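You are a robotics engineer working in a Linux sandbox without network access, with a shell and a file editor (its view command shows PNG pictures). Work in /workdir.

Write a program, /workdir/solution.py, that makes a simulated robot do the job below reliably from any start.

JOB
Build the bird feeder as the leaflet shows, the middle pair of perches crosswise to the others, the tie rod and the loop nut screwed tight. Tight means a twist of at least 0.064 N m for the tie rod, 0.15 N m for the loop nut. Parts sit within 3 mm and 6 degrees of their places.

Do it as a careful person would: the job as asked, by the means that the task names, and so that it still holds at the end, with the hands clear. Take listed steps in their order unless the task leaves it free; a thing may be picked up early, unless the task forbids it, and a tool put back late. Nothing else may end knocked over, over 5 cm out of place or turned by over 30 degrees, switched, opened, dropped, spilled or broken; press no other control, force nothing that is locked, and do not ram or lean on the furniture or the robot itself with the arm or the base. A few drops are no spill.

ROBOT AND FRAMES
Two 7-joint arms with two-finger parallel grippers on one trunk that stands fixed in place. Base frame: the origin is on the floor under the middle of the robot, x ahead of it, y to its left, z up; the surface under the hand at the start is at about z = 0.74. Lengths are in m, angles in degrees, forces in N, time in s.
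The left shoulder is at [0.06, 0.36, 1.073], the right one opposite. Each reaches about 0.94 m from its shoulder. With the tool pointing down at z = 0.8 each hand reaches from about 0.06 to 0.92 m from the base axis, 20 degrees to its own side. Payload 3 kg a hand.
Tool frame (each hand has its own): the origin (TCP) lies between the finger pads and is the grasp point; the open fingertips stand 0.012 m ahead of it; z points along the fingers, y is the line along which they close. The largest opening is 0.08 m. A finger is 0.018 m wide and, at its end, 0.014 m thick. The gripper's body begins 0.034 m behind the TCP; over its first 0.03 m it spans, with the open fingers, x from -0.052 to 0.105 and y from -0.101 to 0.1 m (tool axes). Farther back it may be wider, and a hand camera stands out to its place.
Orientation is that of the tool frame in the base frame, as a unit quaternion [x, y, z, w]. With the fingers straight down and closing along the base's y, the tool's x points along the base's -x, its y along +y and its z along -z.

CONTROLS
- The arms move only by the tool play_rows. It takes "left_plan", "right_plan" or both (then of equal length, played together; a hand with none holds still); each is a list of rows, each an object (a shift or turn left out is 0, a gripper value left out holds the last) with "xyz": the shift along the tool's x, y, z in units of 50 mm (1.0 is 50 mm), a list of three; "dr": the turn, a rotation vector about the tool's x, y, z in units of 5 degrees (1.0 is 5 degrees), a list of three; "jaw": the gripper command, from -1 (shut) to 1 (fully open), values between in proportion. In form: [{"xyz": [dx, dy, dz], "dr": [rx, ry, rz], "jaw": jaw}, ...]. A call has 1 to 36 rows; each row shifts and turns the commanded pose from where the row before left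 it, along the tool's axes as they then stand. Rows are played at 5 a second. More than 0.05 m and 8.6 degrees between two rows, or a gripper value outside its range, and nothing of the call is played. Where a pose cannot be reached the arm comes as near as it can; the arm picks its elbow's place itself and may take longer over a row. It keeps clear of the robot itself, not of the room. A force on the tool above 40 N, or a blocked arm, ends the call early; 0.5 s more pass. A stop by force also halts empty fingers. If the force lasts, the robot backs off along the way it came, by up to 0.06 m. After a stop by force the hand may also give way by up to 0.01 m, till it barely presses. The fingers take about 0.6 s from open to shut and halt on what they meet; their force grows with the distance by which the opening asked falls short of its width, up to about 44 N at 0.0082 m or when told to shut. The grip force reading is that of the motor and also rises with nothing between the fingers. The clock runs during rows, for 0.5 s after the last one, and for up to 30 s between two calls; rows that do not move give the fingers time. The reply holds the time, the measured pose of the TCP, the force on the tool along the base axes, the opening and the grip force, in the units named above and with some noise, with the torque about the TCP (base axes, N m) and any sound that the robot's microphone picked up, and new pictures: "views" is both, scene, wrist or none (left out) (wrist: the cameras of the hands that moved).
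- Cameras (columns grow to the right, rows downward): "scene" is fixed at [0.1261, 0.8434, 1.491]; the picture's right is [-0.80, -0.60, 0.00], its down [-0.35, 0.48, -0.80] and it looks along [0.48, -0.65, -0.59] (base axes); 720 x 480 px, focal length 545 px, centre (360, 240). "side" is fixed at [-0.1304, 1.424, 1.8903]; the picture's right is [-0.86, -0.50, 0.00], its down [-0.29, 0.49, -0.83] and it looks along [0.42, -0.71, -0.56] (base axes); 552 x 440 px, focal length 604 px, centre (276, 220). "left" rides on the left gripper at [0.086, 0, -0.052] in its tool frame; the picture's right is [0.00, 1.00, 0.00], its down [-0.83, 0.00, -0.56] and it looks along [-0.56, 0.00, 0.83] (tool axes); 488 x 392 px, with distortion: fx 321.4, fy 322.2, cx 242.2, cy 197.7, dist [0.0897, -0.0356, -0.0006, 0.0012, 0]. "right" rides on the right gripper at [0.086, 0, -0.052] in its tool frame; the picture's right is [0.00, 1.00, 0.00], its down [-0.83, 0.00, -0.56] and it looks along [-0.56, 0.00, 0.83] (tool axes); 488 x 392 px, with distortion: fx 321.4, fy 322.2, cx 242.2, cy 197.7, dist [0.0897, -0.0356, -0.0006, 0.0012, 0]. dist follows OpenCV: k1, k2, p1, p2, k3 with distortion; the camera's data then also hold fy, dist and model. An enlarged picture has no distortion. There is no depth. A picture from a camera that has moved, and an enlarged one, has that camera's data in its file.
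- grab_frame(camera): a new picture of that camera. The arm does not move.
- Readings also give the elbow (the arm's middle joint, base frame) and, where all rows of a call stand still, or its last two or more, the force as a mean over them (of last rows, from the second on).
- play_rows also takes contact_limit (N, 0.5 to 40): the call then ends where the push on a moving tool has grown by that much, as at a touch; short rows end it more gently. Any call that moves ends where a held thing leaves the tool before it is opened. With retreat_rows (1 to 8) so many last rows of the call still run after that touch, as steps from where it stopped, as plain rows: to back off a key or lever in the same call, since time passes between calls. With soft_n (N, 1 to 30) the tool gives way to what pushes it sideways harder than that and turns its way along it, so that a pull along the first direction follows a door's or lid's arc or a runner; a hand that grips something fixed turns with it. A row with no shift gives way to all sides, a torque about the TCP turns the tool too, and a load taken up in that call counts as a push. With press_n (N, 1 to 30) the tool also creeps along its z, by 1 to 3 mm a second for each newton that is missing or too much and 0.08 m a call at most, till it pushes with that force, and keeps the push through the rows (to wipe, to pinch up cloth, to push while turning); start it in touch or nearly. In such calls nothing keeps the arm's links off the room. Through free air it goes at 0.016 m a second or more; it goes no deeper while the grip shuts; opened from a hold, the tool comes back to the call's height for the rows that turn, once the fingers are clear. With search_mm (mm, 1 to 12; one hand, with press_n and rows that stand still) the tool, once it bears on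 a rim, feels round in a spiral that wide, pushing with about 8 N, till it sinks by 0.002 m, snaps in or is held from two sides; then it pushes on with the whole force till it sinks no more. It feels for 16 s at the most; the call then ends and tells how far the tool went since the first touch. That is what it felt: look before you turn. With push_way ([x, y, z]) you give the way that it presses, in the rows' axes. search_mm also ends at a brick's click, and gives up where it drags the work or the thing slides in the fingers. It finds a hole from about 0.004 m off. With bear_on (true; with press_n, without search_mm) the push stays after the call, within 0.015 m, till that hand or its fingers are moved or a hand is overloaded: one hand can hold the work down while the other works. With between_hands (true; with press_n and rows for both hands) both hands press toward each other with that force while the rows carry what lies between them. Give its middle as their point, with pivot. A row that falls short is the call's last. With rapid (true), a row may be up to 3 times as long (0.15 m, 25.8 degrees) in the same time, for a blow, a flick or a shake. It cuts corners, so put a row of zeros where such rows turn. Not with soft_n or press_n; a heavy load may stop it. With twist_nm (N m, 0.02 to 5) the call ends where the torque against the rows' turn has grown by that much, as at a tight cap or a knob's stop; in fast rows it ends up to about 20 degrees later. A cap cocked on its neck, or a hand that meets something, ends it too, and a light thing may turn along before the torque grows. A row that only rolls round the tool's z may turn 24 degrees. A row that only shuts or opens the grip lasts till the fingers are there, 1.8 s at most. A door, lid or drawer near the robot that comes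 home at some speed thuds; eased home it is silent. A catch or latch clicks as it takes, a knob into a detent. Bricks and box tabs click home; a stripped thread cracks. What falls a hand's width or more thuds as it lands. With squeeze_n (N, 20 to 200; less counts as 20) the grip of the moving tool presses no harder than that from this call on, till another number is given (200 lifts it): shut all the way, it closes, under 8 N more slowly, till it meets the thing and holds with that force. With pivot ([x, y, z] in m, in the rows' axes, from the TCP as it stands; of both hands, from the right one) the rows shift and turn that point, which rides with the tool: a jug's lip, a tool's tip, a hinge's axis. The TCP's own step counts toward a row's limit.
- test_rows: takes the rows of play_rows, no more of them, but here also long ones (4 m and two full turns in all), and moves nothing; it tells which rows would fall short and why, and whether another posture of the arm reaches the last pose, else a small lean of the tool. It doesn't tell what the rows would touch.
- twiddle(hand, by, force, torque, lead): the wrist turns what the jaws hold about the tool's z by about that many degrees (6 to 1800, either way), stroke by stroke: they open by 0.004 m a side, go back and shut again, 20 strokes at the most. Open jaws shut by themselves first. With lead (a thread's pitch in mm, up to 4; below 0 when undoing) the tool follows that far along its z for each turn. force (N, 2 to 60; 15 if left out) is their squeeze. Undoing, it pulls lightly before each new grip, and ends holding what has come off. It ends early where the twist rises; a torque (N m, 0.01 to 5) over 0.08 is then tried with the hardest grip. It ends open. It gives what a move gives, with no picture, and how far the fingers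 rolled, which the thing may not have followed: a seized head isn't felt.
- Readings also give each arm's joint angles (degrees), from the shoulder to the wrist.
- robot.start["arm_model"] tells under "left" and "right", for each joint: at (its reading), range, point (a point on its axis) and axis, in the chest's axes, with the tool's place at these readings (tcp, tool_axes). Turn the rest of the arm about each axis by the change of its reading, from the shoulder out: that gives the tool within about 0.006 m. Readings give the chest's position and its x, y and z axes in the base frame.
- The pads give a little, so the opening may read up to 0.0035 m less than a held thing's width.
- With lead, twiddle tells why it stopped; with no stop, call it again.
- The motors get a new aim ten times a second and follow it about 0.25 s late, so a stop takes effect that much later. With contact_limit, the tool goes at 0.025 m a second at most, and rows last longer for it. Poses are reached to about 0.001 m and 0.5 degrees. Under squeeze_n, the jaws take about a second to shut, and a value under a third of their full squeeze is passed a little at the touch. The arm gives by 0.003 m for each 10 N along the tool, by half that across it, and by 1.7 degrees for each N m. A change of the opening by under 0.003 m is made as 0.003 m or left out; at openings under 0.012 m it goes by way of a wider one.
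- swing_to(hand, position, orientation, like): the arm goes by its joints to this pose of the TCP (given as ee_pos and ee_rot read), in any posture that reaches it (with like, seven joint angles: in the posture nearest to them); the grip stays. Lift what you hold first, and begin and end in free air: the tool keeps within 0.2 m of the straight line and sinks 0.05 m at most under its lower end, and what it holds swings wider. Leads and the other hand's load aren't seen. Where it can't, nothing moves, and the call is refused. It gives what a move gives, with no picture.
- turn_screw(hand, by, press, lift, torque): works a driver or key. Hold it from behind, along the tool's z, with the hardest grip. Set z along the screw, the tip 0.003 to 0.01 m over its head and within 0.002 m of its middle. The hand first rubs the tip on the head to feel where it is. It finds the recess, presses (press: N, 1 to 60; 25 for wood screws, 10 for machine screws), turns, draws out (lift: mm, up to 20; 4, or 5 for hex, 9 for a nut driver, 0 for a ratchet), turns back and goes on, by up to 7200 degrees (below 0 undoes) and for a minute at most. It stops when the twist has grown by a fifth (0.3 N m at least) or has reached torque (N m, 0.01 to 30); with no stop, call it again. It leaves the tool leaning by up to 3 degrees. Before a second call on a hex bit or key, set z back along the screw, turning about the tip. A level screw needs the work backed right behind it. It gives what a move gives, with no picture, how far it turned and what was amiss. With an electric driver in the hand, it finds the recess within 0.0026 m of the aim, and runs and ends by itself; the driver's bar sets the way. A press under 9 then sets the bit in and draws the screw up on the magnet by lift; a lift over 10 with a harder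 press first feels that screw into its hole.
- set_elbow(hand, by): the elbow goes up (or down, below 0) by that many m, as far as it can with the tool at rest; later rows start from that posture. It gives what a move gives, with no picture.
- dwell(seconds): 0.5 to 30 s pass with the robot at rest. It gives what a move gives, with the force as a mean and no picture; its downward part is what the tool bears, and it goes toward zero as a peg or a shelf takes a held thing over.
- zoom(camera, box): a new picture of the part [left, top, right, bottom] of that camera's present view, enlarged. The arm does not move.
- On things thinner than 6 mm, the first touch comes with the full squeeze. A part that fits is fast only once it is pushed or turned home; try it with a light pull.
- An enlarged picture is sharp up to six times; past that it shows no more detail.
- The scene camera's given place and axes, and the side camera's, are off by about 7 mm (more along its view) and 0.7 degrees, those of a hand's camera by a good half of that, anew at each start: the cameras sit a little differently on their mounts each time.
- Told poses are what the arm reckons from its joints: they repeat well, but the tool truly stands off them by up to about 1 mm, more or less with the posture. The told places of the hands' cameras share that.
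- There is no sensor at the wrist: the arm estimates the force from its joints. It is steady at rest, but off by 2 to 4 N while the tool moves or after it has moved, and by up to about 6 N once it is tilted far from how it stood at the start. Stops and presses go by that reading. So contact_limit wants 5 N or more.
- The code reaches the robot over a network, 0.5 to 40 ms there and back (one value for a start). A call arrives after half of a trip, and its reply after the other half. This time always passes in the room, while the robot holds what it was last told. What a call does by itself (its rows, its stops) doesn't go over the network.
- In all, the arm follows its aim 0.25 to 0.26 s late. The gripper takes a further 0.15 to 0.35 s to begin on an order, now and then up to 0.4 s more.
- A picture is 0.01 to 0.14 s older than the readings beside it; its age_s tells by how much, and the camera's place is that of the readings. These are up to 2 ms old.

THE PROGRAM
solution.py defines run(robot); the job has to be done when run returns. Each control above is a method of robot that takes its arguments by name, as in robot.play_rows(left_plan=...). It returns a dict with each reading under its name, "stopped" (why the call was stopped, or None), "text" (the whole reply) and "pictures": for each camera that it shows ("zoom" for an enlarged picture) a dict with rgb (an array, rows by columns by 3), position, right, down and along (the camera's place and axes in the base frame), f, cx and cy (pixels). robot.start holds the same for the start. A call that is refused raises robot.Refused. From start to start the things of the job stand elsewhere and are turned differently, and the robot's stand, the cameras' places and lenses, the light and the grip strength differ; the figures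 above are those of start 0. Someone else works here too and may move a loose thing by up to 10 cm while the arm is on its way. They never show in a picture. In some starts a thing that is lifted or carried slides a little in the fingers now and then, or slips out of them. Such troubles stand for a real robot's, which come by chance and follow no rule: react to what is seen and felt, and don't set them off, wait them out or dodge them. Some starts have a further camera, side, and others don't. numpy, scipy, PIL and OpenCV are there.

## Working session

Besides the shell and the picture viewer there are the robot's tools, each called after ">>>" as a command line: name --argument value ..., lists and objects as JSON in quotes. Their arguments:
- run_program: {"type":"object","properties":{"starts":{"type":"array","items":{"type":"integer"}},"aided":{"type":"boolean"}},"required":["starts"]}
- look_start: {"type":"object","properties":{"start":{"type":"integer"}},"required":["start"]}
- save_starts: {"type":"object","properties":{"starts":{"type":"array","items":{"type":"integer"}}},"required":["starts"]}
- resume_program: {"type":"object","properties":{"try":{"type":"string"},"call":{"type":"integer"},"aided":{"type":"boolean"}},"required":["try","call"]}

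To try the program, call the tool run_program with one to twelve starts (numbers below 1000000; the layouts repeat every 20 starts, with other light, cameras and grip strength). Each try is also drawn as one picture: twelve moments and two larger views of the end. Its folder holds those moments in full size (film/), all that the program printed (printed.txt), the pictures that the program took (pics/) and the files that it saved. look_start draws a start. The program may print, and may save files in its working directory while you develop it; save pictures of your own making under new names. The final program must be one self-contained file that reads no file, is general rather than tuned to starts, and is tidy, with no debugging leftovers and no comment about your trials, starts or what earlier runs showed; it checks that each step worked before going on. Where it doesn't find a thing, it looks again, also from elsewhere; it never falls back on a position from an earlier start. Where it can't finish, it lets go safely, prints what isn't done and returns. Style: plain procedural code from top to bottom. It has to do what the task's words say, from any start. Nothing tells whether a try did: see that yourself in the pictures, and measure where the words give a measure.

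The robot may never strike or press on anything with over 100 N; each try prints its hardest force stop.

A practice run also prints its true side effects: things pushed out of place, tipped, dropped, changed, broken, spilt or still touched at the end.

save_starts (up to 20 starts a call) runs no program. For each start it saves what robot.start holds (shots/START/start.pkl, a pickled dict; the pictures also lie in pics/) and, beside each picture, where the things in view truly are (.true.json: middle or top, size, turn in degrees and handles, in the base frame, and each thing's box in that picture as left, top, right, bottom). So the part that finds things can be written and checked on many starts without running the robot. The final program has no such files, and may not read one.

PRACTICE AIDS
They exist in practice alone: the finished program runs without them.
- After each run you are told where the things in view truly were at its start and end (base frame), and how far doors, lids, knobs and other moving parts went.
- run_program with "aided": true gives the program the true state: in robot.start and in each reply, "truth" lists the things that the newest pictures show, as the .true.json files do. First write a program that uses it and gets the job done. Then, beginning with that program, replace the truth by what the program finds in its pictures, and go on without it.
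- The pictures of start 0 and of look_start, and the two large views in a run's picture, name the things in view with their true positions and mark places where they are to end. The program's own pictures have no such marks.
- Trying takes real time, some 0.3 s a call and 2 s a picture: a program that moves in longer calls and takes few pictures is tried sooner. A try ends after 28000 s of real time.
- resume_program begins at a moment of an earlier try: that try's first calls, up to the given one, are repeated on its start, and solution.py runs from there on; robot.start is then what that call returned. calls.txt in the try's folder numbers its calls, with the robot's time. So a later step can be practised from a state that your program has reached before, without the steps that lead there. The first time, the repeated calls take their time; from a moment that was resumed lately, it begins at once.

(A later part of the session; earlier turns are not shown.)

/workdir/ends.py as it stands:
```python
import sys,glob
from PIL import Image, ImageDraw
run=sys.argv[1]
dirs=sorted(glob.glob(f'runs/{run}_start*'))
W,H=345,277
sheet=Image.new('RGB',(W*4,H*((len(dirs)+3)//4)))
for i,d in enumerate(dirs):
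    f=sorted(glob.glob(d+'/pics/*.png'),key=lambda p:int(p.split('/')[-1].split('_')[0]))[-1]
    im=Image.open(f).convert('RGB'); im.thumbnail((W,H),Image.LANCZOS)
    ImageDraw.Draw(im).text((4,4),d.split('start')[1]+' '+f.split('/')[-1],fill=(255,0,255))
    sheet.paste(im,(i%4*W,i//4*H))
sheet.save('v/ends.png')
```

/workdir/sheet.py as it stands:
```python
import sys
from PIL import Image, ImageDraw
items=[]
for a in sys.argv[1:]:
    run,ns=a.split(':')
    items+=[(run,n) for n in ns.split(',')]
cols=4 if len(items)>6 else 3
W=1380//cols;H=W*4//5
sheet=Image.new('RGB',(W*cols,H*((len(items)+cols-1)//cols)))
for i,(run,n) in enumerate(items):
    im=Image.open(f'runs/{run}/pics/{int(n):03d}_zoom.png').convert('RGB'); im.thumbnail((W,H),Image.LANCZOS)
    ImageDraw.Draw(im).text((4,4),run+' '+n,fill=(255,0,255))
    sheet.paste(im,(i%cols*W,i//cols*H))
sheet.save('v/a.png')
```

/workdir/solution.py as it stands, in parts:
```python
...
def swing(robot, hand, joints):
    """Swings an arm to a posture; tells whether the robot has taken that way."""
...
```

View /workdir/v/a.png

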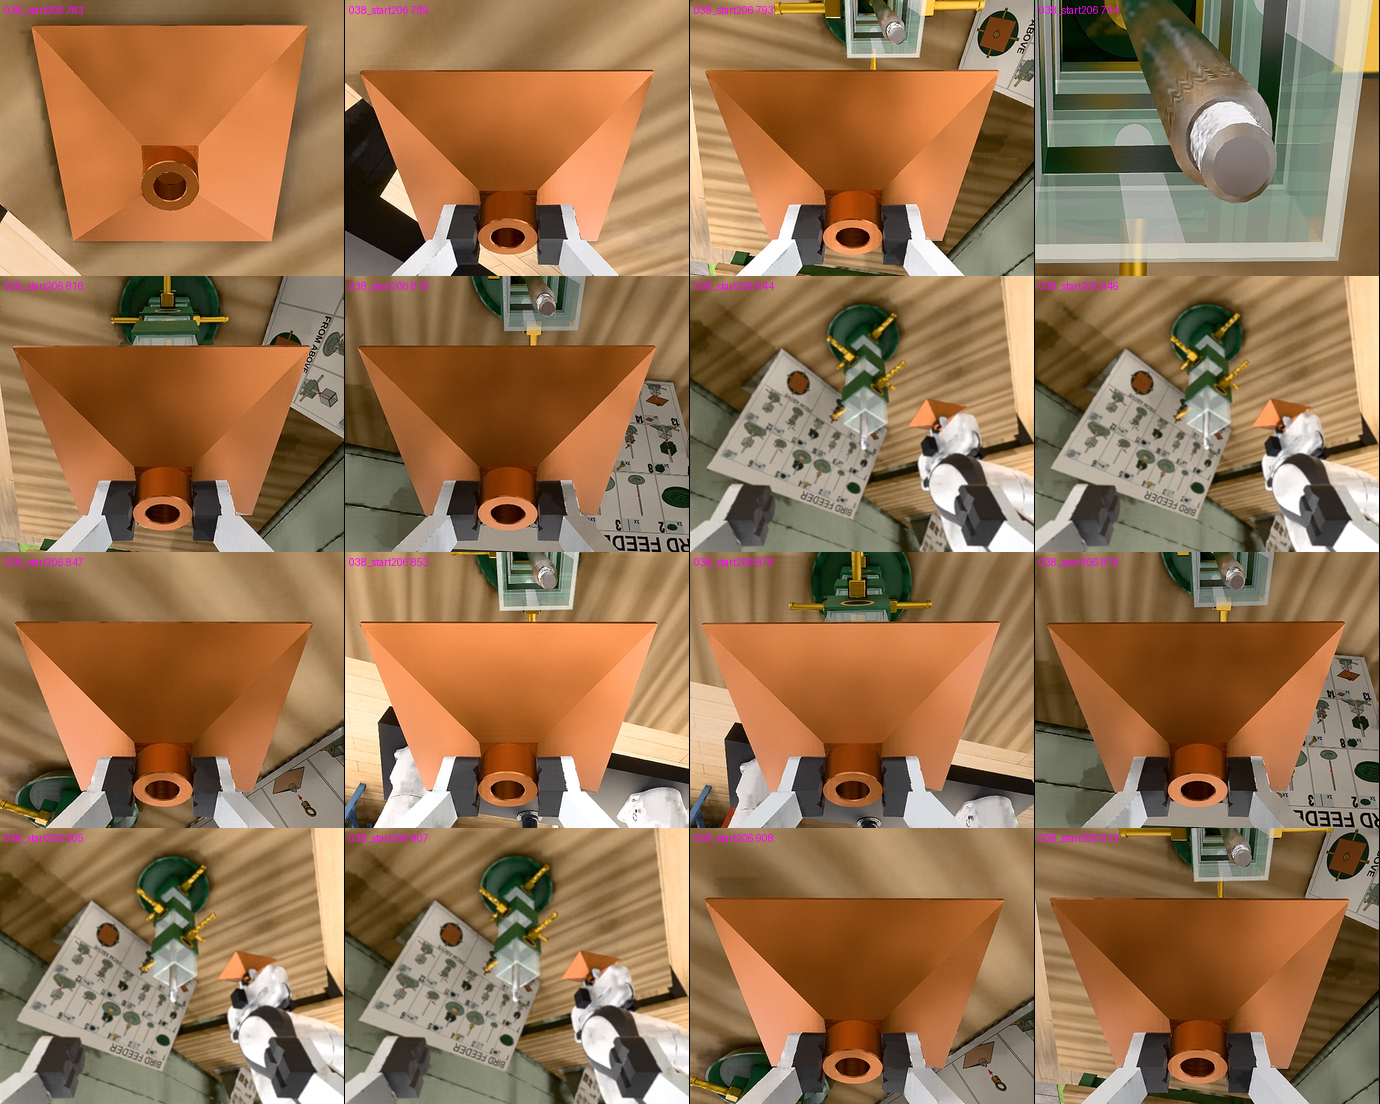

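>>> run_program --starts '[301,322,345,366,387,408,430,451,473,495,518,539]'

```text
start 301: the program ran to its end; ended at 1642 s after 1039 calls; force stops 0; side effects: none; picture: runs/040_start301/film.png
truly, at the start (base frame, m): feeder dish middle [0.61, -0.051, 0.75], turned 107.0 degrees; seed cone middle [0.396, 0.004, 0.754], turned -119.0 degrees; port block middle [0.381, 0.228, 0.759], turned 92.0 degrees; perch middle [0.376, -0.163, 0.746], turned -142.0 degrees; perch middle [0.571, -0.306, 0.761], turned -156.0 degrees; seed tube middle [0.472, 0.264, 0.765], turned 103.0 degrees; port block middle [0.526, 0.134, 0.759], turned -81.0 degrees; perch middle [0.586, -0.339, 0.761], turned -156.0 degrees; perch middle [0.601, -0.372, 0.761], turned -156.0 degrees; seed tube middle [0.514, 0.436, 0.765], turned -81.0 degrees; port block middle [0.651, 0.151, 0.759], turned 10.0 degrees; perch middle [0.615, -0.405, 0.761], turned -156.0 degrees; perch middle [0.63, -0.438, 0.761], turned -156.0 degrees; seed tube middle [0.65, 0.263, 0.765], turned 163.0 degrees; feeder roof middle [0.428, -0.299, 0.76], turned 85.0 degrees; tie rod middle [0.67, -0.471, 0.888], turned -66.0 degrees
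truly, at the end (base frame, m): feeder dish middle [0.61, -0.051, 0.75], turned 5.0 degrees; seed cone middle [0.609, -0.051, 0.774], turned -7.0 degrees; port block middle [0.61, -0.052, 0.774], turned -175.0 degrees; perch middle [0.605, 0.008, 0.843], turned 95.0 degrees; perch middle [0.55, -0.056, 0.765], turned -175.0 degrees; seed tube middle [0.61, -0.052, 0.891], turned -175.0 degrees; port block middle [0.61, -0.052, 0.93], turned -175.0 degrees; perch middle [0.55, -0.058, 0.921], turned -175.0 degrees; perch middle [0.615, -0.113, 0.843], turned -85.0 degrees; seed tube middle [0.61, -0.052, 0.969], turned -85.0 degrees; port block middle [0.61, -0.052, 0.852], turned -85.0 degrees; perch middle [0.671, -0.047, 0.765], turned 5.0 degrees; perch middle [0.671, -0.047, 0.921], turned 5.0 degrees; seed tube middle [0.61, -0.052, 0.813], turned 95.0 degrees; feeder roof middle [0.61, -0.051, 1.009], turned 5.0 degrees; tie rod middle [0.61, -0.051, 0.896], turned 65.0 degrees
Fitting the perch: the perch doesn't go into its seat.
Fitting the perch: the perch doesn't go into its seat.
Fitting the perch: the perch can't be fitted as it was held.
Fitting the block: the block has slipped out of the fingers.
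Fitting the block: no arm can be brought there.
Fitting the block: the block has moved in the fingers, and leaves the arm no room.
Fitting the block: the block has moved in the fingers, and leaves the arm no room.
Fitting the block: the block can't be fitted as it was held.
Fitting the roof: the roof doesn't go into its seat.
Fitting the roof: the roof doesn't go into its seat.
Fitting the roof: the roof doesn't go into its seat.
The feeder is built.

start 322: the program ran to its end; ended at 1370 s after 830 calls; force stops 0; side effects: none; picture: runs/040_start322/film.png
truly, at the start (base frame, m): feeder dish middle [0.664, 0.045, 0.75], turned -10.0 degrees; seed cone middle [0.483, 0.389, 0.754], turned -168.0 degrees; port block middle [0.441, 0.234, 0.759], turned 166.0 degrees; perch middle [0.832, 0.036, 0.746], turned 86.0 degrees; perch middle [0.614, -0.125, 0.761], turned 170.0 degrees; seed tube middle [0.785, 0.345, 0.765], turned 77.0 degrees; port block middle [0.655, 0.201, 0.759], turned -90.0 degrees; perch middle [0.607, -0.16, 0.761], turned 170.0 degrees; perch middle [0.601, -0.195, 0.761], turned 170.0 degrees; seed tube middle [0.548, 0.273, 0.765], turned 133.0 degrees; port block middle [0.491, 0.026, 0.759], turned 66.0 degrees; perch middle [0.595, -0.231, 0.761], turned 170.0 degrees; perch middle [0.616, -0.436, 0.746], turned -13.0 degrees; seed tube middle [0.765, 0.186, 0.765], turned 149.0 degrees; feeder roof middle [0.469, -0.203, 0.76], turned 85.0 degrees; tie rod middle [0.603, -0.316, 0.888], turned -100.0 degrees
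truly, at the end (base frame, m): feeder dish middle [0.674, 0.03, 0.75], turned 80.0 degrees; seed cone middle [0.674, 0.03, 0.774], turned -178.0 degrees; port block middle [0.674, 0.031, 0.93], turned 80.0 degrees; perch middle [0.614, 0.042, 0.843], turned 170.0 degrees; perch middle [0.663, -0.029, 0.765], turned -100.0 degrees; seed tube middle [0.674, 0.031, 0.813], turned 170.0 degrees; port block middle [0.674, 0.031, 0.852], turned -10.0 degrees; perch middle [0.685, 0.091, 0.765], turned 80.0 degrees; perch middle [0.734, 0.02, 0.843], turned -10.0 degrees; seed tube middle [0.674, 0.031, 0.891], turned 80.0 degrees; port block middle [0.674, 0.031, 0.774], turned -100.0 degrees; perch middle [0.685, 0.091, 0.921], turned 80.0 degrees; perch middle [0.663, -0.029, 0.921], turned -100.0 degrees; seed tube middle [0.674, 0.03, 0.969], turned 80.0 degrees; feeder roof middle [0.673, 0.03, 1.009], turned 80.0 degrees; tie rod middle [0.674, 0.03, 0.896], turned -160.0 degrees
Fitting the rod: the fingers have missed the rod.
The feeder is built.

start 345: the program ran to its end; ended at 1282 s after 801 calls; force stops 0; side effects: none; picture: runs/040_start345/film.png
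truly, at the start (base frame, m): feeder dish middle [0.519, 0.077, 0.75], turned -178.0 degrees; seed cone middle [0.623, 0.417, 0.754], turned 133.0 degrees; port block middle [0.338, 0.087, 0.759], turned -133.0 degrees; perch middle [0.699, 0.1, 0.746], turned 84.0 degrees; perch middle [0.693, -0.045, 0.761], turned 167.0 degrees; seed tube middle [0.463, 0.384, 0.765], turned -1.0 degrees; port block middle [0.35, 0.215, 0.759], turned -41.0 degrees; perch middle [0.685, -0.08, 0.761], turned 167.0 degrees; perch middle [0.676, -0.115, 0.761], turned 167.0 degrees; seed tube middle [0.74, 0.223, 0.765], turned -32.0 degrees; port block middle [0.553, 0.247, 0.759], turned -47.0 degrees; perch middle [0.668, -0.15, 0.761], turned 167.0 degrees; perch middle [0.536, -0.34, 0.746], turned -128.0 degrees; seed tube middle [0.54, 0.377, 0.765], turned 13.0 degrees; feeder roof middle [0.529, -0.112, 0.76], turned 3.0 degrees; tie rod middle [0.671, -0.236, 0.888], turned -103.0 degrees
truly, at the end (base frame, m): feeder dish middle [0.523, 0.073, 0.75], turned -62.0 degrees; seed cone middle [0.524, 0.073, 0.774], turned 103.0 degrees; port block middle [0.523, 0.073, 0.774], turned 28.0 degrees; perch middle [0.577, 0.103, 0.921], turned 28.0 degrees; perch middle [0.469, 0.044, 0.765], turned -152.0 degrees; seed tube middle [0.523, 0.074, 0.891], turned -62.0 degrees; port block middle [0.523, 0.074, 0.93], turned -152.0 degrees; perch middle [0.494, 0.127, 0.843], turned 119.0 degrees; perch middle [0.553, 0.02, 0.843], turned -61.0 degrees; seed tube middle [0.523, 0.074, 0.969], turned -152.0 degrees; port block middle [0.523, 0.074, 0.852], turned -61.0 degrees; perch middle [0.469, 0.045, 0.921], turned -152.0 degrees; perch middle [0.577, 0.102, 0.765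], turned 28.0 degrees; seed tube middle [0.523, 0.074, 0.813], turned -62.0 degrees; feeder roof middle [0.523, 0.073, 1.009], turned 28.0 degrees; tie rod middle [0.523, 0.073, 0.896], turned -151.0 degrees
The feeder is built.

start 366: the program ran to its end; ended at 1387 s after 842 calls; force stops 0; side effects: none; picture: runs/040_start366/film.png
truly, at the start (base frame, m): feeder dish middle [0.614, 0.254, 0.75], turned 1.0 degrees; seed cone middle [0.605, 0.507, 0.754], turned -43.0 degrees; port block middle [0.382, 0.329, 0.759], turned -67.0 degrees; perch middle [0.611, -0.021, 0.746], turned -24.0 degrees; perch middle [0.727, -0.075, 0.761], turned 164.0 degrees; seed tube middle [0.449, 0.465, 0.765], turned 126.0 degrees; port block middle [0.496, 0.639, 0.759], turned -115.0 degrees; perch middle [0.717, -0.109, 0.761], turned 164.0 degrees; perch middle [0.707, -0.144, 0.761], turned 164.0 degrees; seed tube middle [0.463, 0.173, 0.765], turned 154.0 degrees; port block middle [0.626, 0.072, 0.759], turned 18.0 degrees; perch middle [0.697, -0.178, 0.761], turned 164.0 degrees; perch middle [0.686, -0.213, 0.761], turned 164.0 degrees; seed tube middle [0.386, 0.551, 0.765], turned -175.0 degrees; feeder roof middle [0.428, 0.002, 0.76], turned 56.0 degrees; tie rod middle [0.695, -0.264, 0.888], turned -106.0 degrees
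truly, at the end (base frame, m): feeder dish middle [0.615, 0.254, 0.75], turned 171.0 degrees; seed cone middle [0.614, 0.253, 0.774], turned 6.0 degrees; port block middle [0.616, 0.253, 0.852], turned -99.0 degrees; perch middle [0.556, 0.263, 0.921], turned 171.0 degrees; perch middle [0.555, 0.263, 0.765], turned 171.0 degrees; seed tube middle [0.616, 0.253, 0.813], turned 81.0 degrees; port block middle [0.616, 0.253, 0.93], turned 171.0 degrees; perch middle [0.626, 0.313, 0.843], turned 81.0 degrees; perch middle [0.676, 0.243, 0.921], turned -9.0 degrees; seed tube middle [0.616, 0.253, 0.969], turned -9.0 degrees; port block middle [0.615, 0.253, 0.774], turned 171.0 degrees; perch middle [0.675, 0.243, 0.765], turned -9.0 degrees; perch middle [0.607, 0.193, 0.843], turned -99.0 degrees; seed tube middle [0.616, 0.253, 0.891], turned 171.0 degrees; feeder roof middle [0.615, 0.253, 1.009], turned 171.0 degrees; tie rod middle [0.615, 0.254, 0.896], turned 51.0 degrees
A view is left out: no arm can be brought there
A view is left out: no arm can be brought there
Watching from elsewhere: the left arm finds no clear way
Fitting the tube: the left arm finds no clear way.
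The feeder is built.

start 387: the program ran to its end; ended at 1428 s after 886 calls; force stops 0; side effects: none; picture: runs/040_start387/film.png
truly, at the start (base frame, m): feeder dish middle [0.42, 0.068, 0.75], turned -65.0 degrees; seed cone middle [0.539, 0.429, 0.754], turned -138.0 degrees; port block middle [0.339, 0.299, 0.759], turned 110.0 degrees; perch middle [0.584, -0.078, 0.746], turned -20.0 degrees; perch middle [0.666, -0.092, 0.761], turned -179.0 degrees; seed tube middle [0.629, 0.168, 0.765], turned -10.0 degrees; port block middle [0.329, 0.461, 0.759], turned 34.0 degrees; perch middle [0.667, -0.128, 0.761], turned -179.0 degrees; perch middle [0.667, -0.164, 0.761], turned -179.0 degrees; seed tube middle [0.559, 0.337, 0.765], turned 126.0 degrees; port block middle [0.639, 0.039, 0.759], turned 161.0 degrees; perch middle [0.668, -0.2, 0.761], turned -179.0 degrees; perch middle [0.668, -0.236, 0.761], turned -179.0 degrees; seed tube middle [0.444, 0.27, 0.765], turned -161.0 degrees; feeder roof middle [0.377, -0.141, 0.76], turned -136.0 degrees; tie rod middle [0.692, -0.282, 0.888], turned -89.0 degrees
truly, at the end (base frame, m): feeder dish middle [0.424, 0.066, 0.75], turned 34.0 degrees; seed cone middle [0.423, 0.066, 0.774], turned -57.0 degrees; port block middle [0.423, 0.066, 0.93], turned 34.0 degrees; perch middle [0.458, 0.016, 0.843], turned -56.0 degrees; perch middle [0.473, 0.1, 0.765], turned 34.0 degrees; seed tube middle [0.423, 0.066, 0.813], turned 34.0 degrees; port block middle [0.423, 0.066, 0.852], turned 124.0 degrees; perch middle [0.473, 0.099, 0.921], turned 34.0 degrees; perch middle [0.389, 0.116, 0.843], turned 124.0 degrees; seed tube middle [0.423, 0.066, 0.891], turned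 34.0 degrees; port block middle [0.423, 0.066, 0.774], turned 34.0 degrees; perch middle [0.372, 0.032, 0.921], turned -146.0 degrees; perch middle [0.373, 0.032, 0.765], turned -146.0 degrees; seed tube middle [0.423, 0.065, 0.969], turned -146.0 degrees; feeder roof middle [0.423, 0.065, 1.009], turned -146.0 degrees; tie rod middle [0.424, 0.066, 0.896], turned -145.0 degrees
Trying another posture: the left arm finds no clear way
Trying another posture: the left arm finds no clear way
Trying another posture: the left arm finds no clear way
Trying another posture: the left arm finds no clear way
Fitting the perch: no arm can be brought there.
Fitting the tube: the tube doesn't go into its seat.
Fitting the block: the right arm finds no clear way.
Fitting the block: the right arm finds no clear way.
Watching from elsewhere: the left arm finds no clear way
The feeder is built.

start 408: the program ran to its end; ended at 1353 s after 816 calls; force stops 0; side effects: none; picture: runs/040_start408/film.png
truly, at the start (base frame, m): feeder dish middle [0.536, 0.006, 0.75], turned -94.0 degrees; seed cone middle [0.392, 0.416, 0.754], turned -45.0 degrees; port block middle [0.355, 0.032, 0.759], turned 100.0 degrees; perch middle [0.373, -0.103, 0.746], turned 63.0 degrees; perch middle [0.663, -0.112, 0.761], turned -180.0 degrees; seed tube middle [0.445, 0.25, 0.765], turned -152.0 degrees; port block middle [0.328, 0.157, 0.759], turned -11.0 degrees; perch middle [0.663, -0.148, 0.761], turned -180.0 degrees; perch middle [0.663, -0.184, 0.761], turned -180.0 degrees; seed tube middle [0.478, 0.409, 0.765], turned -172.0 degrees; port block middle [0.638, 0.233, 0.759], turned -68.0 degrees; perch middle [0.592, -0.227, 0.75], turned -177.0 degrees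; perch middle [0.521, -0.448, 0.746], turned 5.0 degrees; seed tube middle [0.587, 0.336, 0.765], turned -14.0 degrees; feeder roof middle [0.498, -0.177, 0.76], turned 84.0 degrees; tie rod middle [0.685, -0.303, 0.888], turned -90.0 degrees
truly, at the end (base frame, m): feeder dish middle [0.538, 0.007, 0.75], turned -152.0 degrees; seed cone middle [0.538, 0.008, 0.774], turned -63.0 degrees; port block middle [0.538, 0.007, 0.774], turned 28.0 degrees; perch middle [0.484, -0.022, 0.765], turned -152.0 degrees; perch middle [0.483, -0.021, 0.921], turned -151.0 degrees; seed tube middle [0.537, 0.007, 0.969], turned 29.0 degrees; port block middle [0.537, 0.008, 0.852], turned 118.0 degrees; perch middle [0.509, 0.061, 0.843], turned 118.0 degrees; perch middle [0.566, -0.046, 0.843], turned -62.0 degrees; seed tube middle [0.538, 0.007, 0.813], turned -152.0 degrees; port block middle [0.537, 0.008, 0.93], turned 29.0 degrees; perch middle [0.59, 0.037, 0.921], turned 29.0 degrees; perch middle [0.592, 0.035, 0.765], turned 28.0 degrees; seed tube middle [0.537, 0.008, 0.891], turned 118.0 degrees; feeder roof middle [0.537, 0.007, 1.009], turned -151.0 degrees; tie rod middle [0.538, 0.007, 0.896], turned 59.0 degrees
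Fitting the block: the block isn't where it was seen.
Watching from elsewhere: the left arm finds no clear way
Watching from elsewhere: the left arm finds no clear way
The feeder is built.

start 430: the program ran to its end; ended at 1474 s after 909 calls; force stops 0; side effects: none; picture: runs/040_start430/film.png
truly, at the start (base frame, m): feeder dish middle [0.49, 0.061, 0.75], turned -2.0 degrees; seed cone middle [0.495, 0.337, 0.754], turned -92.0 degrees; port block middle [0.63, 0.315, 0.759], turned 71.0 degrees; perch middle [0.624, -0.005, 0.746], turned 156.0 degrees; perch middle [0.707, -0.125, 0.761], turned -177.0 degrees; seed tube middle [0.618, 0.492, 0.765], turned 63.0 degrees; port block middle [0.499, 0.431, 0.759], turned 91.0 degrees; perch middle [0.745, -0.164, 0.757], turned -141.0 degrees; perch middle [0.703, -0.218, 0.761], turned -164.0 degrees; seed tube middle [0.482, 0.25, 0.765], turned 156.0 degrees; port block middle [0.72, 0.15, 0.759], turned -175.0 degrees; perch middle [0.713, -0.252, 0.761], turned -164.0 degrees; perch middle [0.723, -0.287, 0.761], turned -164.0 degrees; seed tube middle [0.743, 0.352, 0.765], turned -158.0 degrees; feeder roof middle [0.542, -0.209, 0.76], turned -165.0 degrees; tie rod middle [0.758, -0.325, 0.888], turned -74.0 degrees
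truly, at the end (base frame, m): feeder dish middle [0.496, 0.058, 0.75], turned 3.0 degrees; seed cone middle [0.497, 0.058, 0.774], turned -76.0 degrees; port block middle [0.497, 0.059, 0.93], turned 1.0 degrees; perch middle [0.499, -0.003, 0.843], turned -88.0 degrees; perch middle [0.558, 0.06, 0.921], turned 1.0 degrees; seed tube middle [0.496, 0.059, 0.813], turned -88.0 degrees; port block middle [0.497, 0.058, 0.852], turned -88.0 degrees; perch middle [0.557, 0.062, 0.765], turned 3.0 degrees; perch middle [0.435, 0.056, 0.765], turned -177.0 degrees; seed tube middle [0.497, 0.059, 0.969], turned 92.0 degrees; port block middle [0.496, 0.059, 0.774], turned -177.0 degrees; perch middle [0.436, 0.057, 0.921], turned -179.0 degrees; perch middle [0.494, 0.119, 0.843], turned 92.0 degrees; seed tube middle [0.497, 0.058, 0.891], turned 92.0 degrees; feeder roof middle [0.496, 0.058, 1.009], turned -178.0 degrees; tie rod middle [0.496, 0.058, 0.896], turned 122.0 degrees
Fitting the tube: the fingers have missed the tube.
Fitting the perch: a swing fell short: stopped (right hand): the arm was blocked (forearm on something outside); the commanded pose is now the measured one.
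Fitting the perch: the perch can't be fitted as it was held.
The feeder is built.

start 451: the program ran to its end; ended at 1410 s after 890 calls; force stops 0; side effects: none; picture: runs/040_start451/film.png
truly, at the start (base frame, m): feeder dish middle [0.392, 0.119, 0.75], turned 83.0 degrees; seed cone middle [0.288, 0.567, 0.754], turned -43.0 degrees; port block middle [0.225, 0.253, 0.759], turned -103.0 degrees; perch middle [0.514, 0.213, 0.746], turned 148.0 degrees; perch middle [0.607, 0.03, 0.746], turned -26.0 degrees; seed tube middle [0.387, 0.42, 0.765], turned 129.0 degrees; port block middle [0.397, 0.285, 0.759], turned -5.0 degrees; perch middle [0.488, -0.097, 0.761], turned -180.0 degrees; perch middle [0.488, -0.133, 0.761], turned -180.0 degrees; seed tube middle [0.517, 0.299, 0.765], turned 171.0 degrees; port block middle [0.511, 0.462, 0.759], turned 114.0 degrees; perch middle [0.488, -0.169, 0.761], turned -180.0 degrees; perch middle [0.488, -0.205, 0.761], turned -180.0 degrees; seed tube middle [0.242, 0.397, 0.765], turned 44.0 degrees; feeder roof middle [0.317, -0.096, 0.76], turned -119.0 degrees; tie rod middle [0.51, -0.252, 0.888], turned -90.0 degrees
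truly, at the end (base frame, m): feeder dish middle [0.394, 0.122, 0.75], turned 104.0 degrees; seed cone middle [0.394, 0.123, 0.774], turned -59.0 degrees; port block middle [0.395, 0.122, 0.774], turned 14.0 degrees; perch middle [0.337, 0.107, 0.921], turned -166.0 degrees; perch middle [0.454, 0.137, 0.765], turned 14.0 degrees; seed tube middle [0.395, 0.122, 0.813], turned 14.0 degrees; port block middle [0.396, 0.121, 0.93], turned -166.0 degrees; perch middle [0.41, 0.062, 0.843], turned -76.0 degrees; perch middle [0.381, 0.181, 0.843], turned 104.0 degrees; seed tube middle [0.396, 0.121, 0.891], turned -76.0 degrees; port block middle [0.395, 0.121, 0.852], turned -76.0 degrees; perch middle [0.336, 0.107, 0.765], turned -166.0 degrees; perch middle [0.455, 0.135, 0.921], turned 14.0 degrees; seed tube middle [0.395, 0.121, 0.969], turned 14.0 degrees; feeder roof middle [0.395, 0.122, 1.009], turned -76.0 degrees; tie rod middle [0.394, 0.122, 0.896], turned -164.0 degrees
Fitting the perch: the left arm finds no clear way.
Fitting the perch: the left arm finds no clear way.
Fitting the perch: the perch can't be fitted as it was held.
Fitting the block: the tie rod isn't where it was seen.
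Watching from elsewhere: the left arm finds no clear way
Fitting the tube: the tie rod isn't where it was seen.
The feeder is built.

start 473: the program ran to its end; ended at 1439 s after 819 calls; force stops 0; side effects: none; picture: runs/040_start473/film.png
truly, at the start (base frame, m): feeder dish middle [0.508, -0.05, 0.75], turned -100.0 degrees; seed cone middle [0.572, 0.119, 0.754], turned -52.0 degrees; port block middle [0.341, 0.034, 0.759], turned -84.0 degrees; perch middle [0.646, -0.068, 0.746], turned -64.0 degrees; perch middle [0.743, -0.272, 0.746], turned -70.0 degrees; seed tube middle [0.646, 0.132, 0.765], turned -165.0 degrees; port block middle [0.476, 0.184, 0.759], turned -77.0 degrees; perch middle [0.588, -0.294, 0.761], turned 175.0 degrees; perch middle [0.585, -0.33, 0.761], turned 175.0 degrees; seed tube middle [0.344, 0.408, 0.765], turned -94.0 degrees; port block middle [0.518, 0.305, 0.759], turned -166.0 degrees; perch middle [0.582, -0.366, 0.761], turned 175.0 degrees; perch middle [0.579, -0.402, 0.761], turned 175.0 degrees; seed tube middle [0.374, 0.152, 0.765], turned -113.0 degrees; feeder roof middle [0.442, -0.267, 0.76], turned 142.0 degrees; tie rod middle [0.598, -0.45, 0.888], turned -95.0 degrees
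truly, at the end (base frame, m): feeder dish middle [0.509, -0.049, 0.75], turned 109.0 degrees; seed cone middle [0.509, -0.049, 0.774], turned -16.0 degrees; port block middle [0.509, -0.05, 0.852], turned 18.0 degrees; perch middle [0.528, -0.107, 0.765], turned -71.0 degrees; perch middle [0.489, 0.009, 0.765], turned 109.0 degrees; seed tube middle [0.509, -0.05, 0.813], turned 109.0 degrees; port block middle [0.509, -0.049, 0.93], turned -72.0 degrees; perch middle [0.528, -0.107, 0.921], turned -72.0 degrees; perch middle [0.567, -0.03, 0.843], turned 18.0 degrees; seed tube middle [0.508, -0.049, 0.969], turned -72.0 degrees; port block middle [0.509, -0.049, 0.774], turned 109.0 degrees; perch middle [0.451, -0.069, 0.843], turned -162.0 degrees; perch middle [0.49, 0.009, 0.921], turned 108.0 degrees; seed tube middle [0.509, -0.049, 0.891], turned -72.0 degrees; feeder roof middle [0.508, -0.049, 1.009], turned -72.0 degrees; tie rod middle [0.509, -0.049, 0.896], turned -40.0 degrees
Fitting the block: the block has slipped out of the fingers.
Fitting the nut: the nut has slipped out of the fingers.
Fitting the nut: no arm can be brought there.
Fitting the nut: no arm can be brought there.
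Fitting the nut: no arm can be brought there.
Fitting the nut: no arm can be brought there.
Fitting the nut: no arm can be brought there.
Fitting the nut: no arm can be brought there.
Fitting the nut: no arm can be brought there.
Fitting the nut: no arm can be brought there.
Fitting the nut: no arm can be brought there.
Fitting the nut: no arm can be brought there.
Fitting the nut: no arm can be brought there.
Stopped, as the nut can't be fitted. Not fitted: nut.

start 495: the program ran to its end; ended at 1377 s after 828 calls; force stops 0; side effects: none; picture: runs/040_start495/film.png
truly, at the start (base frame, m): feeder dish middle [0.609, 0.019, 0.75], turned 86.0 degrees; seed cone middle [0.698, 0.275, 0.754], turned -3.0 degrees; port block middle [0.43, -0.128, 0.759], turned -47.0 degrees; perch middle [0.392, 0.042, 0.746], turned 60.0 degrees; perch middle [0.793, -0.084, 0.746], turned -88.0 degrees; seed tube middle [0.409, 0.556, 0.765], turned 115.0 degrees; port block middle [0.395, 0.295, 0.759], turned 111.0 degrees; perch middle [0.538, -0.215, 0.746], turned 123.0 degrees; perch middle [0.629, -0.228, 0.761], turned 174.0 degrees; seed tube middle [0.541, 0.156, 0.765], turned 43.0 degrees; port block middle [0.632, 0.477, 0.759], turned 16.0 degrees; perch middle [0.625, -0.264, 0.761], turned 174.0 degrees; perch middle [0.723, -0.392, 0.746], turned 113.0 degrees; seed tube middle [0.659, 0.146, 0.765], turned -94.0 degrees; feeder roof middle [0.426, -0.292, 0.76], turned 60.0 degrees; tie rod middle [0.638, -0.349, 0.888], turned -96.0 degrees
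truly, at the end (base frame, m): feeder dish middle [0.607, 0.024, 0.75], turned 24.0 degrees; seed cone middle [0.607, 0.025, 0.774], turned -81.0 degrees; port block middle [0.608, 0.024, 0.93], turned 24.0 degrees; perch middle [0.552, 0.0, 0.765], turned -155.0 degrees; perch middle [0.632, -0.032, 0.843], turned -66.0 degrees; seed tube middle [0.608, 0.024, 0.969], turned -66.0 degrees; port block middle [0.608, 0.024, 0.852], turned 114.0 degrees; perch middle [0.664, 0.048, 0.921], turned 24.0 degrees; perch middle [0.663, 0.05, 0.765], turned 25.0 degrees; seed tube middle [0.608, 0.024, 0.891], turned -156.0 degrees; port block middle [0.607, 0.025, 0.774], turned 25.0 degrees; perch middle [0.583, 0.08, 0.843], turned 114.0 degrees; perch middle [0.553, -0.001, 0.921], turned -156.0 degrees; seed tube middle [0.608, 0.024, 0.813], turned -156.0 degrees; feeder roof middle [0.607, 0.024, 1.009], turned -156.0 degrees; tie rod middle [0.607, 0.024, 0.896], turned 55.0 degrees
Fitting the tube: the tube isn't where it was seen.
The feeder is built.

start 518: the program ran to its end; ended at 1286 s after 800 calls; force stops 0; side effects: none; picture: runs/040_start518/film.png
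truly, at the start (base frame, m): feeder dish middle [0.511, 0.068, 0.75], turned -87.0 degrees; seed cone middle [0.63, 0.46, 0.754], turned 48.0 degrees; port block middle [0.368, 0.003, 0.759], turned -97.0 degrees; perch middle [0.672, -0.053, 0.746], turned 19.0 degrees; perch middle [0.55, -0.129, 0.75], turned -174.0 degrees; seed tube middle [0.401, 0.493, 0.765], turned -127.0 degrees; port block middle [0.367, 0.188, 0.759], turned 113.0 degrees; perch middle [0.622, -0.206, 0.761], turned -179.0 degrees; perch middle [0.622, -0.242, 0.761], turned -179.0 degrees; seed tube middle [0.537, 0.45, 0.765], turned -6.0 degrees; port block middle [0.489, 0.24, 0.759], turned 168.0 degrees; perch middle [0.469, -0.241, 0.746], turned -175.0 degrees; perch middle [0.554, -0.297, 0.746], turned 107.0 degrees; seed tube middle [0.468, 0.35, 0.765], turned -140.0 degrees; feeder roof middle [0.364, -0.144, 0.76], turned 178.0 degrees; tie rod middle [0.647, -0.361, 0.888], turned -89.0 degrees
truly, at the end (base frame, m): feeder dish middle [0.517, 0.068, 0.75], turned -141.0 degrees; seed cone middle [0.518, 0.069, 0.774], turned -29.0 degrees; port block middle [0.518, 0.069, 0.93], turned 39.0 degrees; perch middle [0.471, 0.031, 0.921], turned -141.0 degrees; perch middle [0.566, 0.107, 0.921], turned 39.0 degrees; seed tube middle [0.518, 0.069, 0.969], turned -142.0 degrees; port block middle [0.519, 0.069, 0.852], turned 129.0 degrees; perch middle [0.565, 0.107, 0.765], turned 39.0 degrees; perch middle [0.47, 0.03, 0.765], turned -141.0 degrees; seed tube middle [0.518, 0.069, 0.813], turned -51.0 degrees; port block middle [0.518, 0.068, 0.774], turned -141.0 degrees; perch middle [0.556, 0.021, 0.843], turned -51.0 degrees; perch middle [0.481, 0.116,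 0.843], turned 129.0 degrees; seed tube middle [0.519, 0.069, 0.891], turned -141.0 degrees; feeder roof middle [0.517, 0.069, 1.009], turned -142.0 degrees; tie rod middle [0.517, 0.068, 0.896], turned 100.0 degrees
Fitting the perch: the perch has moved in the fingers, and leaves the arm no room.
The feeder is built.

start 539: the program ran to its end; ended at 1711 s after 1016 calls; force stops 0; side effects: none; picture: runs/040_start539/film.png
truly, at the start (base frame, m): feeder dish middle [0.401, 0.18, 0.75], turned -85.0 degrees; seed cone middle [0.593, 0.454, 0.754], turned -11.0 degrees; port block middle [0.476, 0.498, 0.759], turned -131.0 degrees; perch middle [0.334, 0.059, 0.746], turned 87.0 degrees; perch middle [0.449, -0.004, 0.746], turned 86.0 degrees; seed tube middle [0.674, 0.422, 0.765], turned 90.0 degrees; port block middle [0.507, 0.348, 0.759], turned -26.0 degrees; perch middle [0.653, -0.036, 0.761], turned -180.0 degrees; perch middle [0.653, -0.072, 0.761], turned -180.0 degrees; seed tube middle [0.581, 0.553, 0.765], turned -137.0 degrees; port block middle [0.625, 0.146, 0.759], turned -46.0 degrees; perch middle [0.653, -0.108, 0.761], turned -180.0 degrees; perch middle [0.653, -0.144, 0.761], turned -180.0 degrees; seed tube middle [0.389, 0.615, 0.765], turned -151.0 degrees; feeder roof middle [0.409, -0.34, 0.76], turned -9.0 degrees; tie rod middle [0.676, -0.191, 0.888], turned -90.0 degrees
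truly, at the end (base frame, m): feeder dish middle [0.4, 0.179, 0.75], turned 50.0 degrees; seed cone middle [0.4, 0.179, 0.774], turned 103.0 degrees; port block middle [0.4, 0.177, 0.93], turned -131.0 degrees; perch middle [0.447, 0.139, 0.843], turned -40.0 degrees; perch middle [0.44, 0.224, 0.922], turned 49.0 degrees; seed tube middle [0.399, 0.177, 0.971], turned -42.0 degrees; port block middle [0.4, 0.179, 0.852], turned 140.0 degrees; perch middle [0.44, 0.226, 0.765], turned 50.0 degrees; perch middle [0.361, 0.133, 0.765], turned -130.0 degrees; seed tube middle [0.4, 0.179, 0.813], turned -130.0 degrees; port block middle [0.401, 0.179, 0.774], turned -130.0 degrees; perch middle [0.354, 0.218, 0.843], turned 140.0 degrees; perch middle [0.36, 0.131, 0.92], turned -131.0 degrees; seed tube middle [0.4, 0.178, 0.891], turned 140.0 degrees; feeder roof middle [0.402, 0.181, 1.011], turned 48.0 degrees; tie rod middle [0.401, 0.18, 0.896], turned -100.0 degrees
Fitting the block: the block isn't where it was seen.
Watching from elsewhere: the left arm finds no clear way
Fitting the nut: the nut doesn't sit right.
Fitting the nut: the nut doesn't sit right.
Fitting the nut: the nut doesn't sit right.
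Fitting the nut: the nut doesn't sit right.
The feeder is built.
```

```bash
cd /workdir
cp solution.py good_6688.py; tail -75 runs/040_start473/calls.txt | tr '\n' ';'; ls runs/040_start473/pics | grep png | sort -n | tail -22 | tr '\n' ' ' | sed 's/_zoom.png//g'
```

```text
745 1224.4 s swing_to;746 1224.5 s zoom;747 1226.1 s swing_to;748 1226.1 s zoom;749 1227.9 s swing_to;750 1227.9 s zoom;751 1232.6 s swing_to;752 1232.6 s zoom;753 1234.9 s swing_to;754 1236.7 s swing_to;755 1236.7 s zoom;756 1240.9 s swing_to;757 1245.5 s play_rows;758 1250.6 s play_rows;759 1251.7 s play_rows;760 1252.9 s play_rows;761 1254.1 s play_rows;762 1255.7 s play_rows;763 1257.1 s play_rows;764 1260.1 s play_rows;765 1262.5 s swing_to;766 1264.9 s swing_to;767 1266.2 s play_rows;768 1266.2 s zoom;769 1268.6 s swing_to;770 1270.3 s swing_to;771 1270.3 s zoom;772 1274.0 s swing_to;773 1278.8 s play_rows;774 1283.9 s play_rows;775 1285.1 s play_rows;776 1286.7 s play_rows;777 1287.7 s play_rows;778 1290.6 s play_rows;779 1293.6 s swing_to;780 1293.6 s zoom;781 1305.5 s swing_to;782 1305.5 s zoom;783 1307.0 s swing_to;784 1307.0 s zoom;785 1320.6 s swing_to;786 1320.6 s zoom;787 1322.3 s swing_to;788 1322.3 s zoom;789 1334.9 s swing_to;790 1335.0 s zoom;791 1336.8 s swing_to;792 1336.8 s zoom;793 1350.0 s swing_to;794 1350.0 s zoom;795 1351.5 s swing_to;796 1351.5 s zoom;797 1363.7 s swing_to;798 1363.7 s zoom;799 1365.3 s swing_to;800 1365.3 s zoom;801 1378.9 s swing_to;802 1378.9 s zoom;803 1380.3 s swing_to;804 1380.4 s zoom;805 1393.6 s swing_to;806 1393.6 s zoom;807 1395.1 s swing_to;808 1395.2 s zoom;809 1407.1 s swing_to;810 1407.1 s zoom;811 1408.6 s swing_to;812 1408.7 s zoom;813 1421.7 s swing_to;814 1421.7 s zoom;815 1424.0 s swing_to;816 1424.1 s zoom;817 1436.3 s swing_to;818 1436.4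 s zoom;819 1439.2 s swing_to;819 822 831 834 836 838 840 842 844 846 848 850 852 855 857 859 861 863 865 867 869 871 
```

View /workdir/runs/040_start473/film.png

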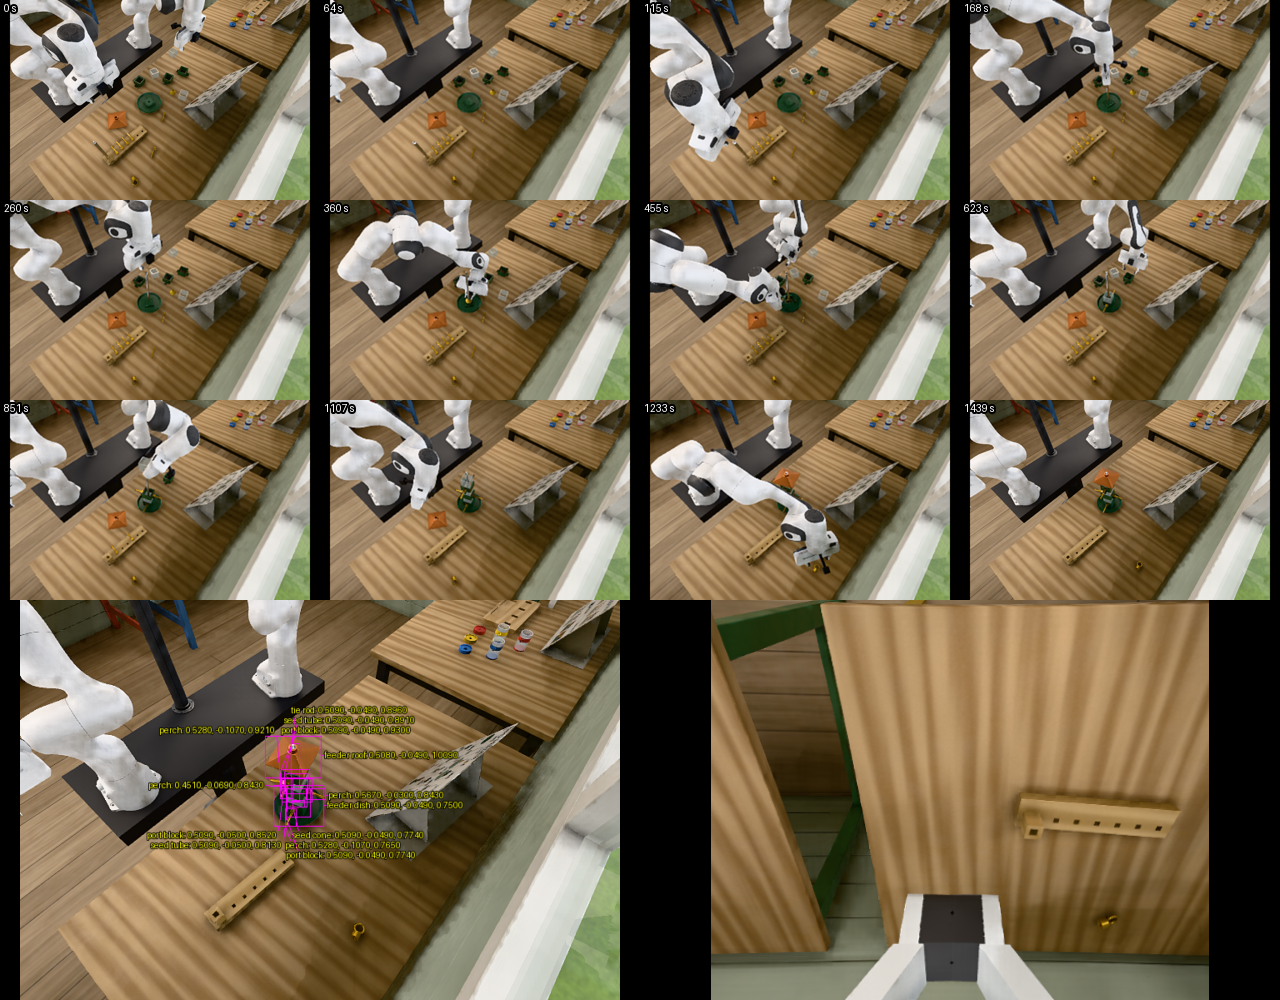

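```bash
cd /workdir && sed -n '/^def swing/,$p' src/45_moves*
```

```text
def swing(robot, hand, joints):
    """Swings an arm to a posture; tells whether the robot has taken that way."""
    target, start = chain(hand, joints[None])[0][0], posture(hand)
    try:
        reply = note(robot.swing_to(hand=hand, position=target[:3, 3].tolist(), like=np.degrees(joints).tolist(),
                                    orientation=Rotation.from_matrix(target[:3, :3]).as_quat().tolist()))
    except robot.Refused:
        STATE["refused"].append((hand, start, joints))
        return False
    STATE["trail", hand] = STATE["trail", hand][-10:] + [start, joints]
    check_grip(robot, hand)
    if difference(tool_pose(hand), target)[0] > 0.01:
        raise Hitch(f"a swing fell short: {reply['stopped']}")
    return True


def swing_there(robot, hand, goal):
    """Takes an arm to a posture by a clear route, and by another one where the robot refuses a swing."""
    thing, idle = held_by(hand), other(hand)
    boxes = hand_boxes(gap(hand)) + ([part_box(thing["kind"], thing["hold"])] if thing else [])
    tree = surroundings(extra=np.concatenate([arm_cloud(idle, posture(idle), gap(idle)),
                                              cloud_of(filter(None, [held_by(idle)]))]))
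    STATE["refused"] = []
    for _ in range(5):
        route = find_route(hand, posture(hand), goal, boxes, tree)
        if route is None:
            break
        if all(swing(robot, hand, stop) for stop in route):
            return
    raise NoRoute(f"the {hand} arm finds no clear way")


def park(robot, hand):
    if not held_by(hand) and np.abs(posture(hand) - STATE["home", hand]).max() > 0.1:
        swing_there(robot, hand, STATE["home", hand])


def travel(robot, hand, goal):
    """Takes an arm to a posture, with the other arm parked unless that holds something."""
    park(robot, other(hand))
    swing_there(robot, hand, goal)


def travel_to_first(robot, ways):
    """Takes an arm to the posture of the first of a few ways that it can get to; gives that way."""
    for way in ways[:4]:
        try:
            travel(robot, way["hand"], way["posture"])
            return way
        except NoRoute as hitch:
            print("Trying another posture:", hitch)
    raise Hitch("no arm can be brought there")


def detour(hand, goal):
    """A cost for the way from the present posture."""
    return 0.15 * np.abs(goal - posture(hand)).max()
```

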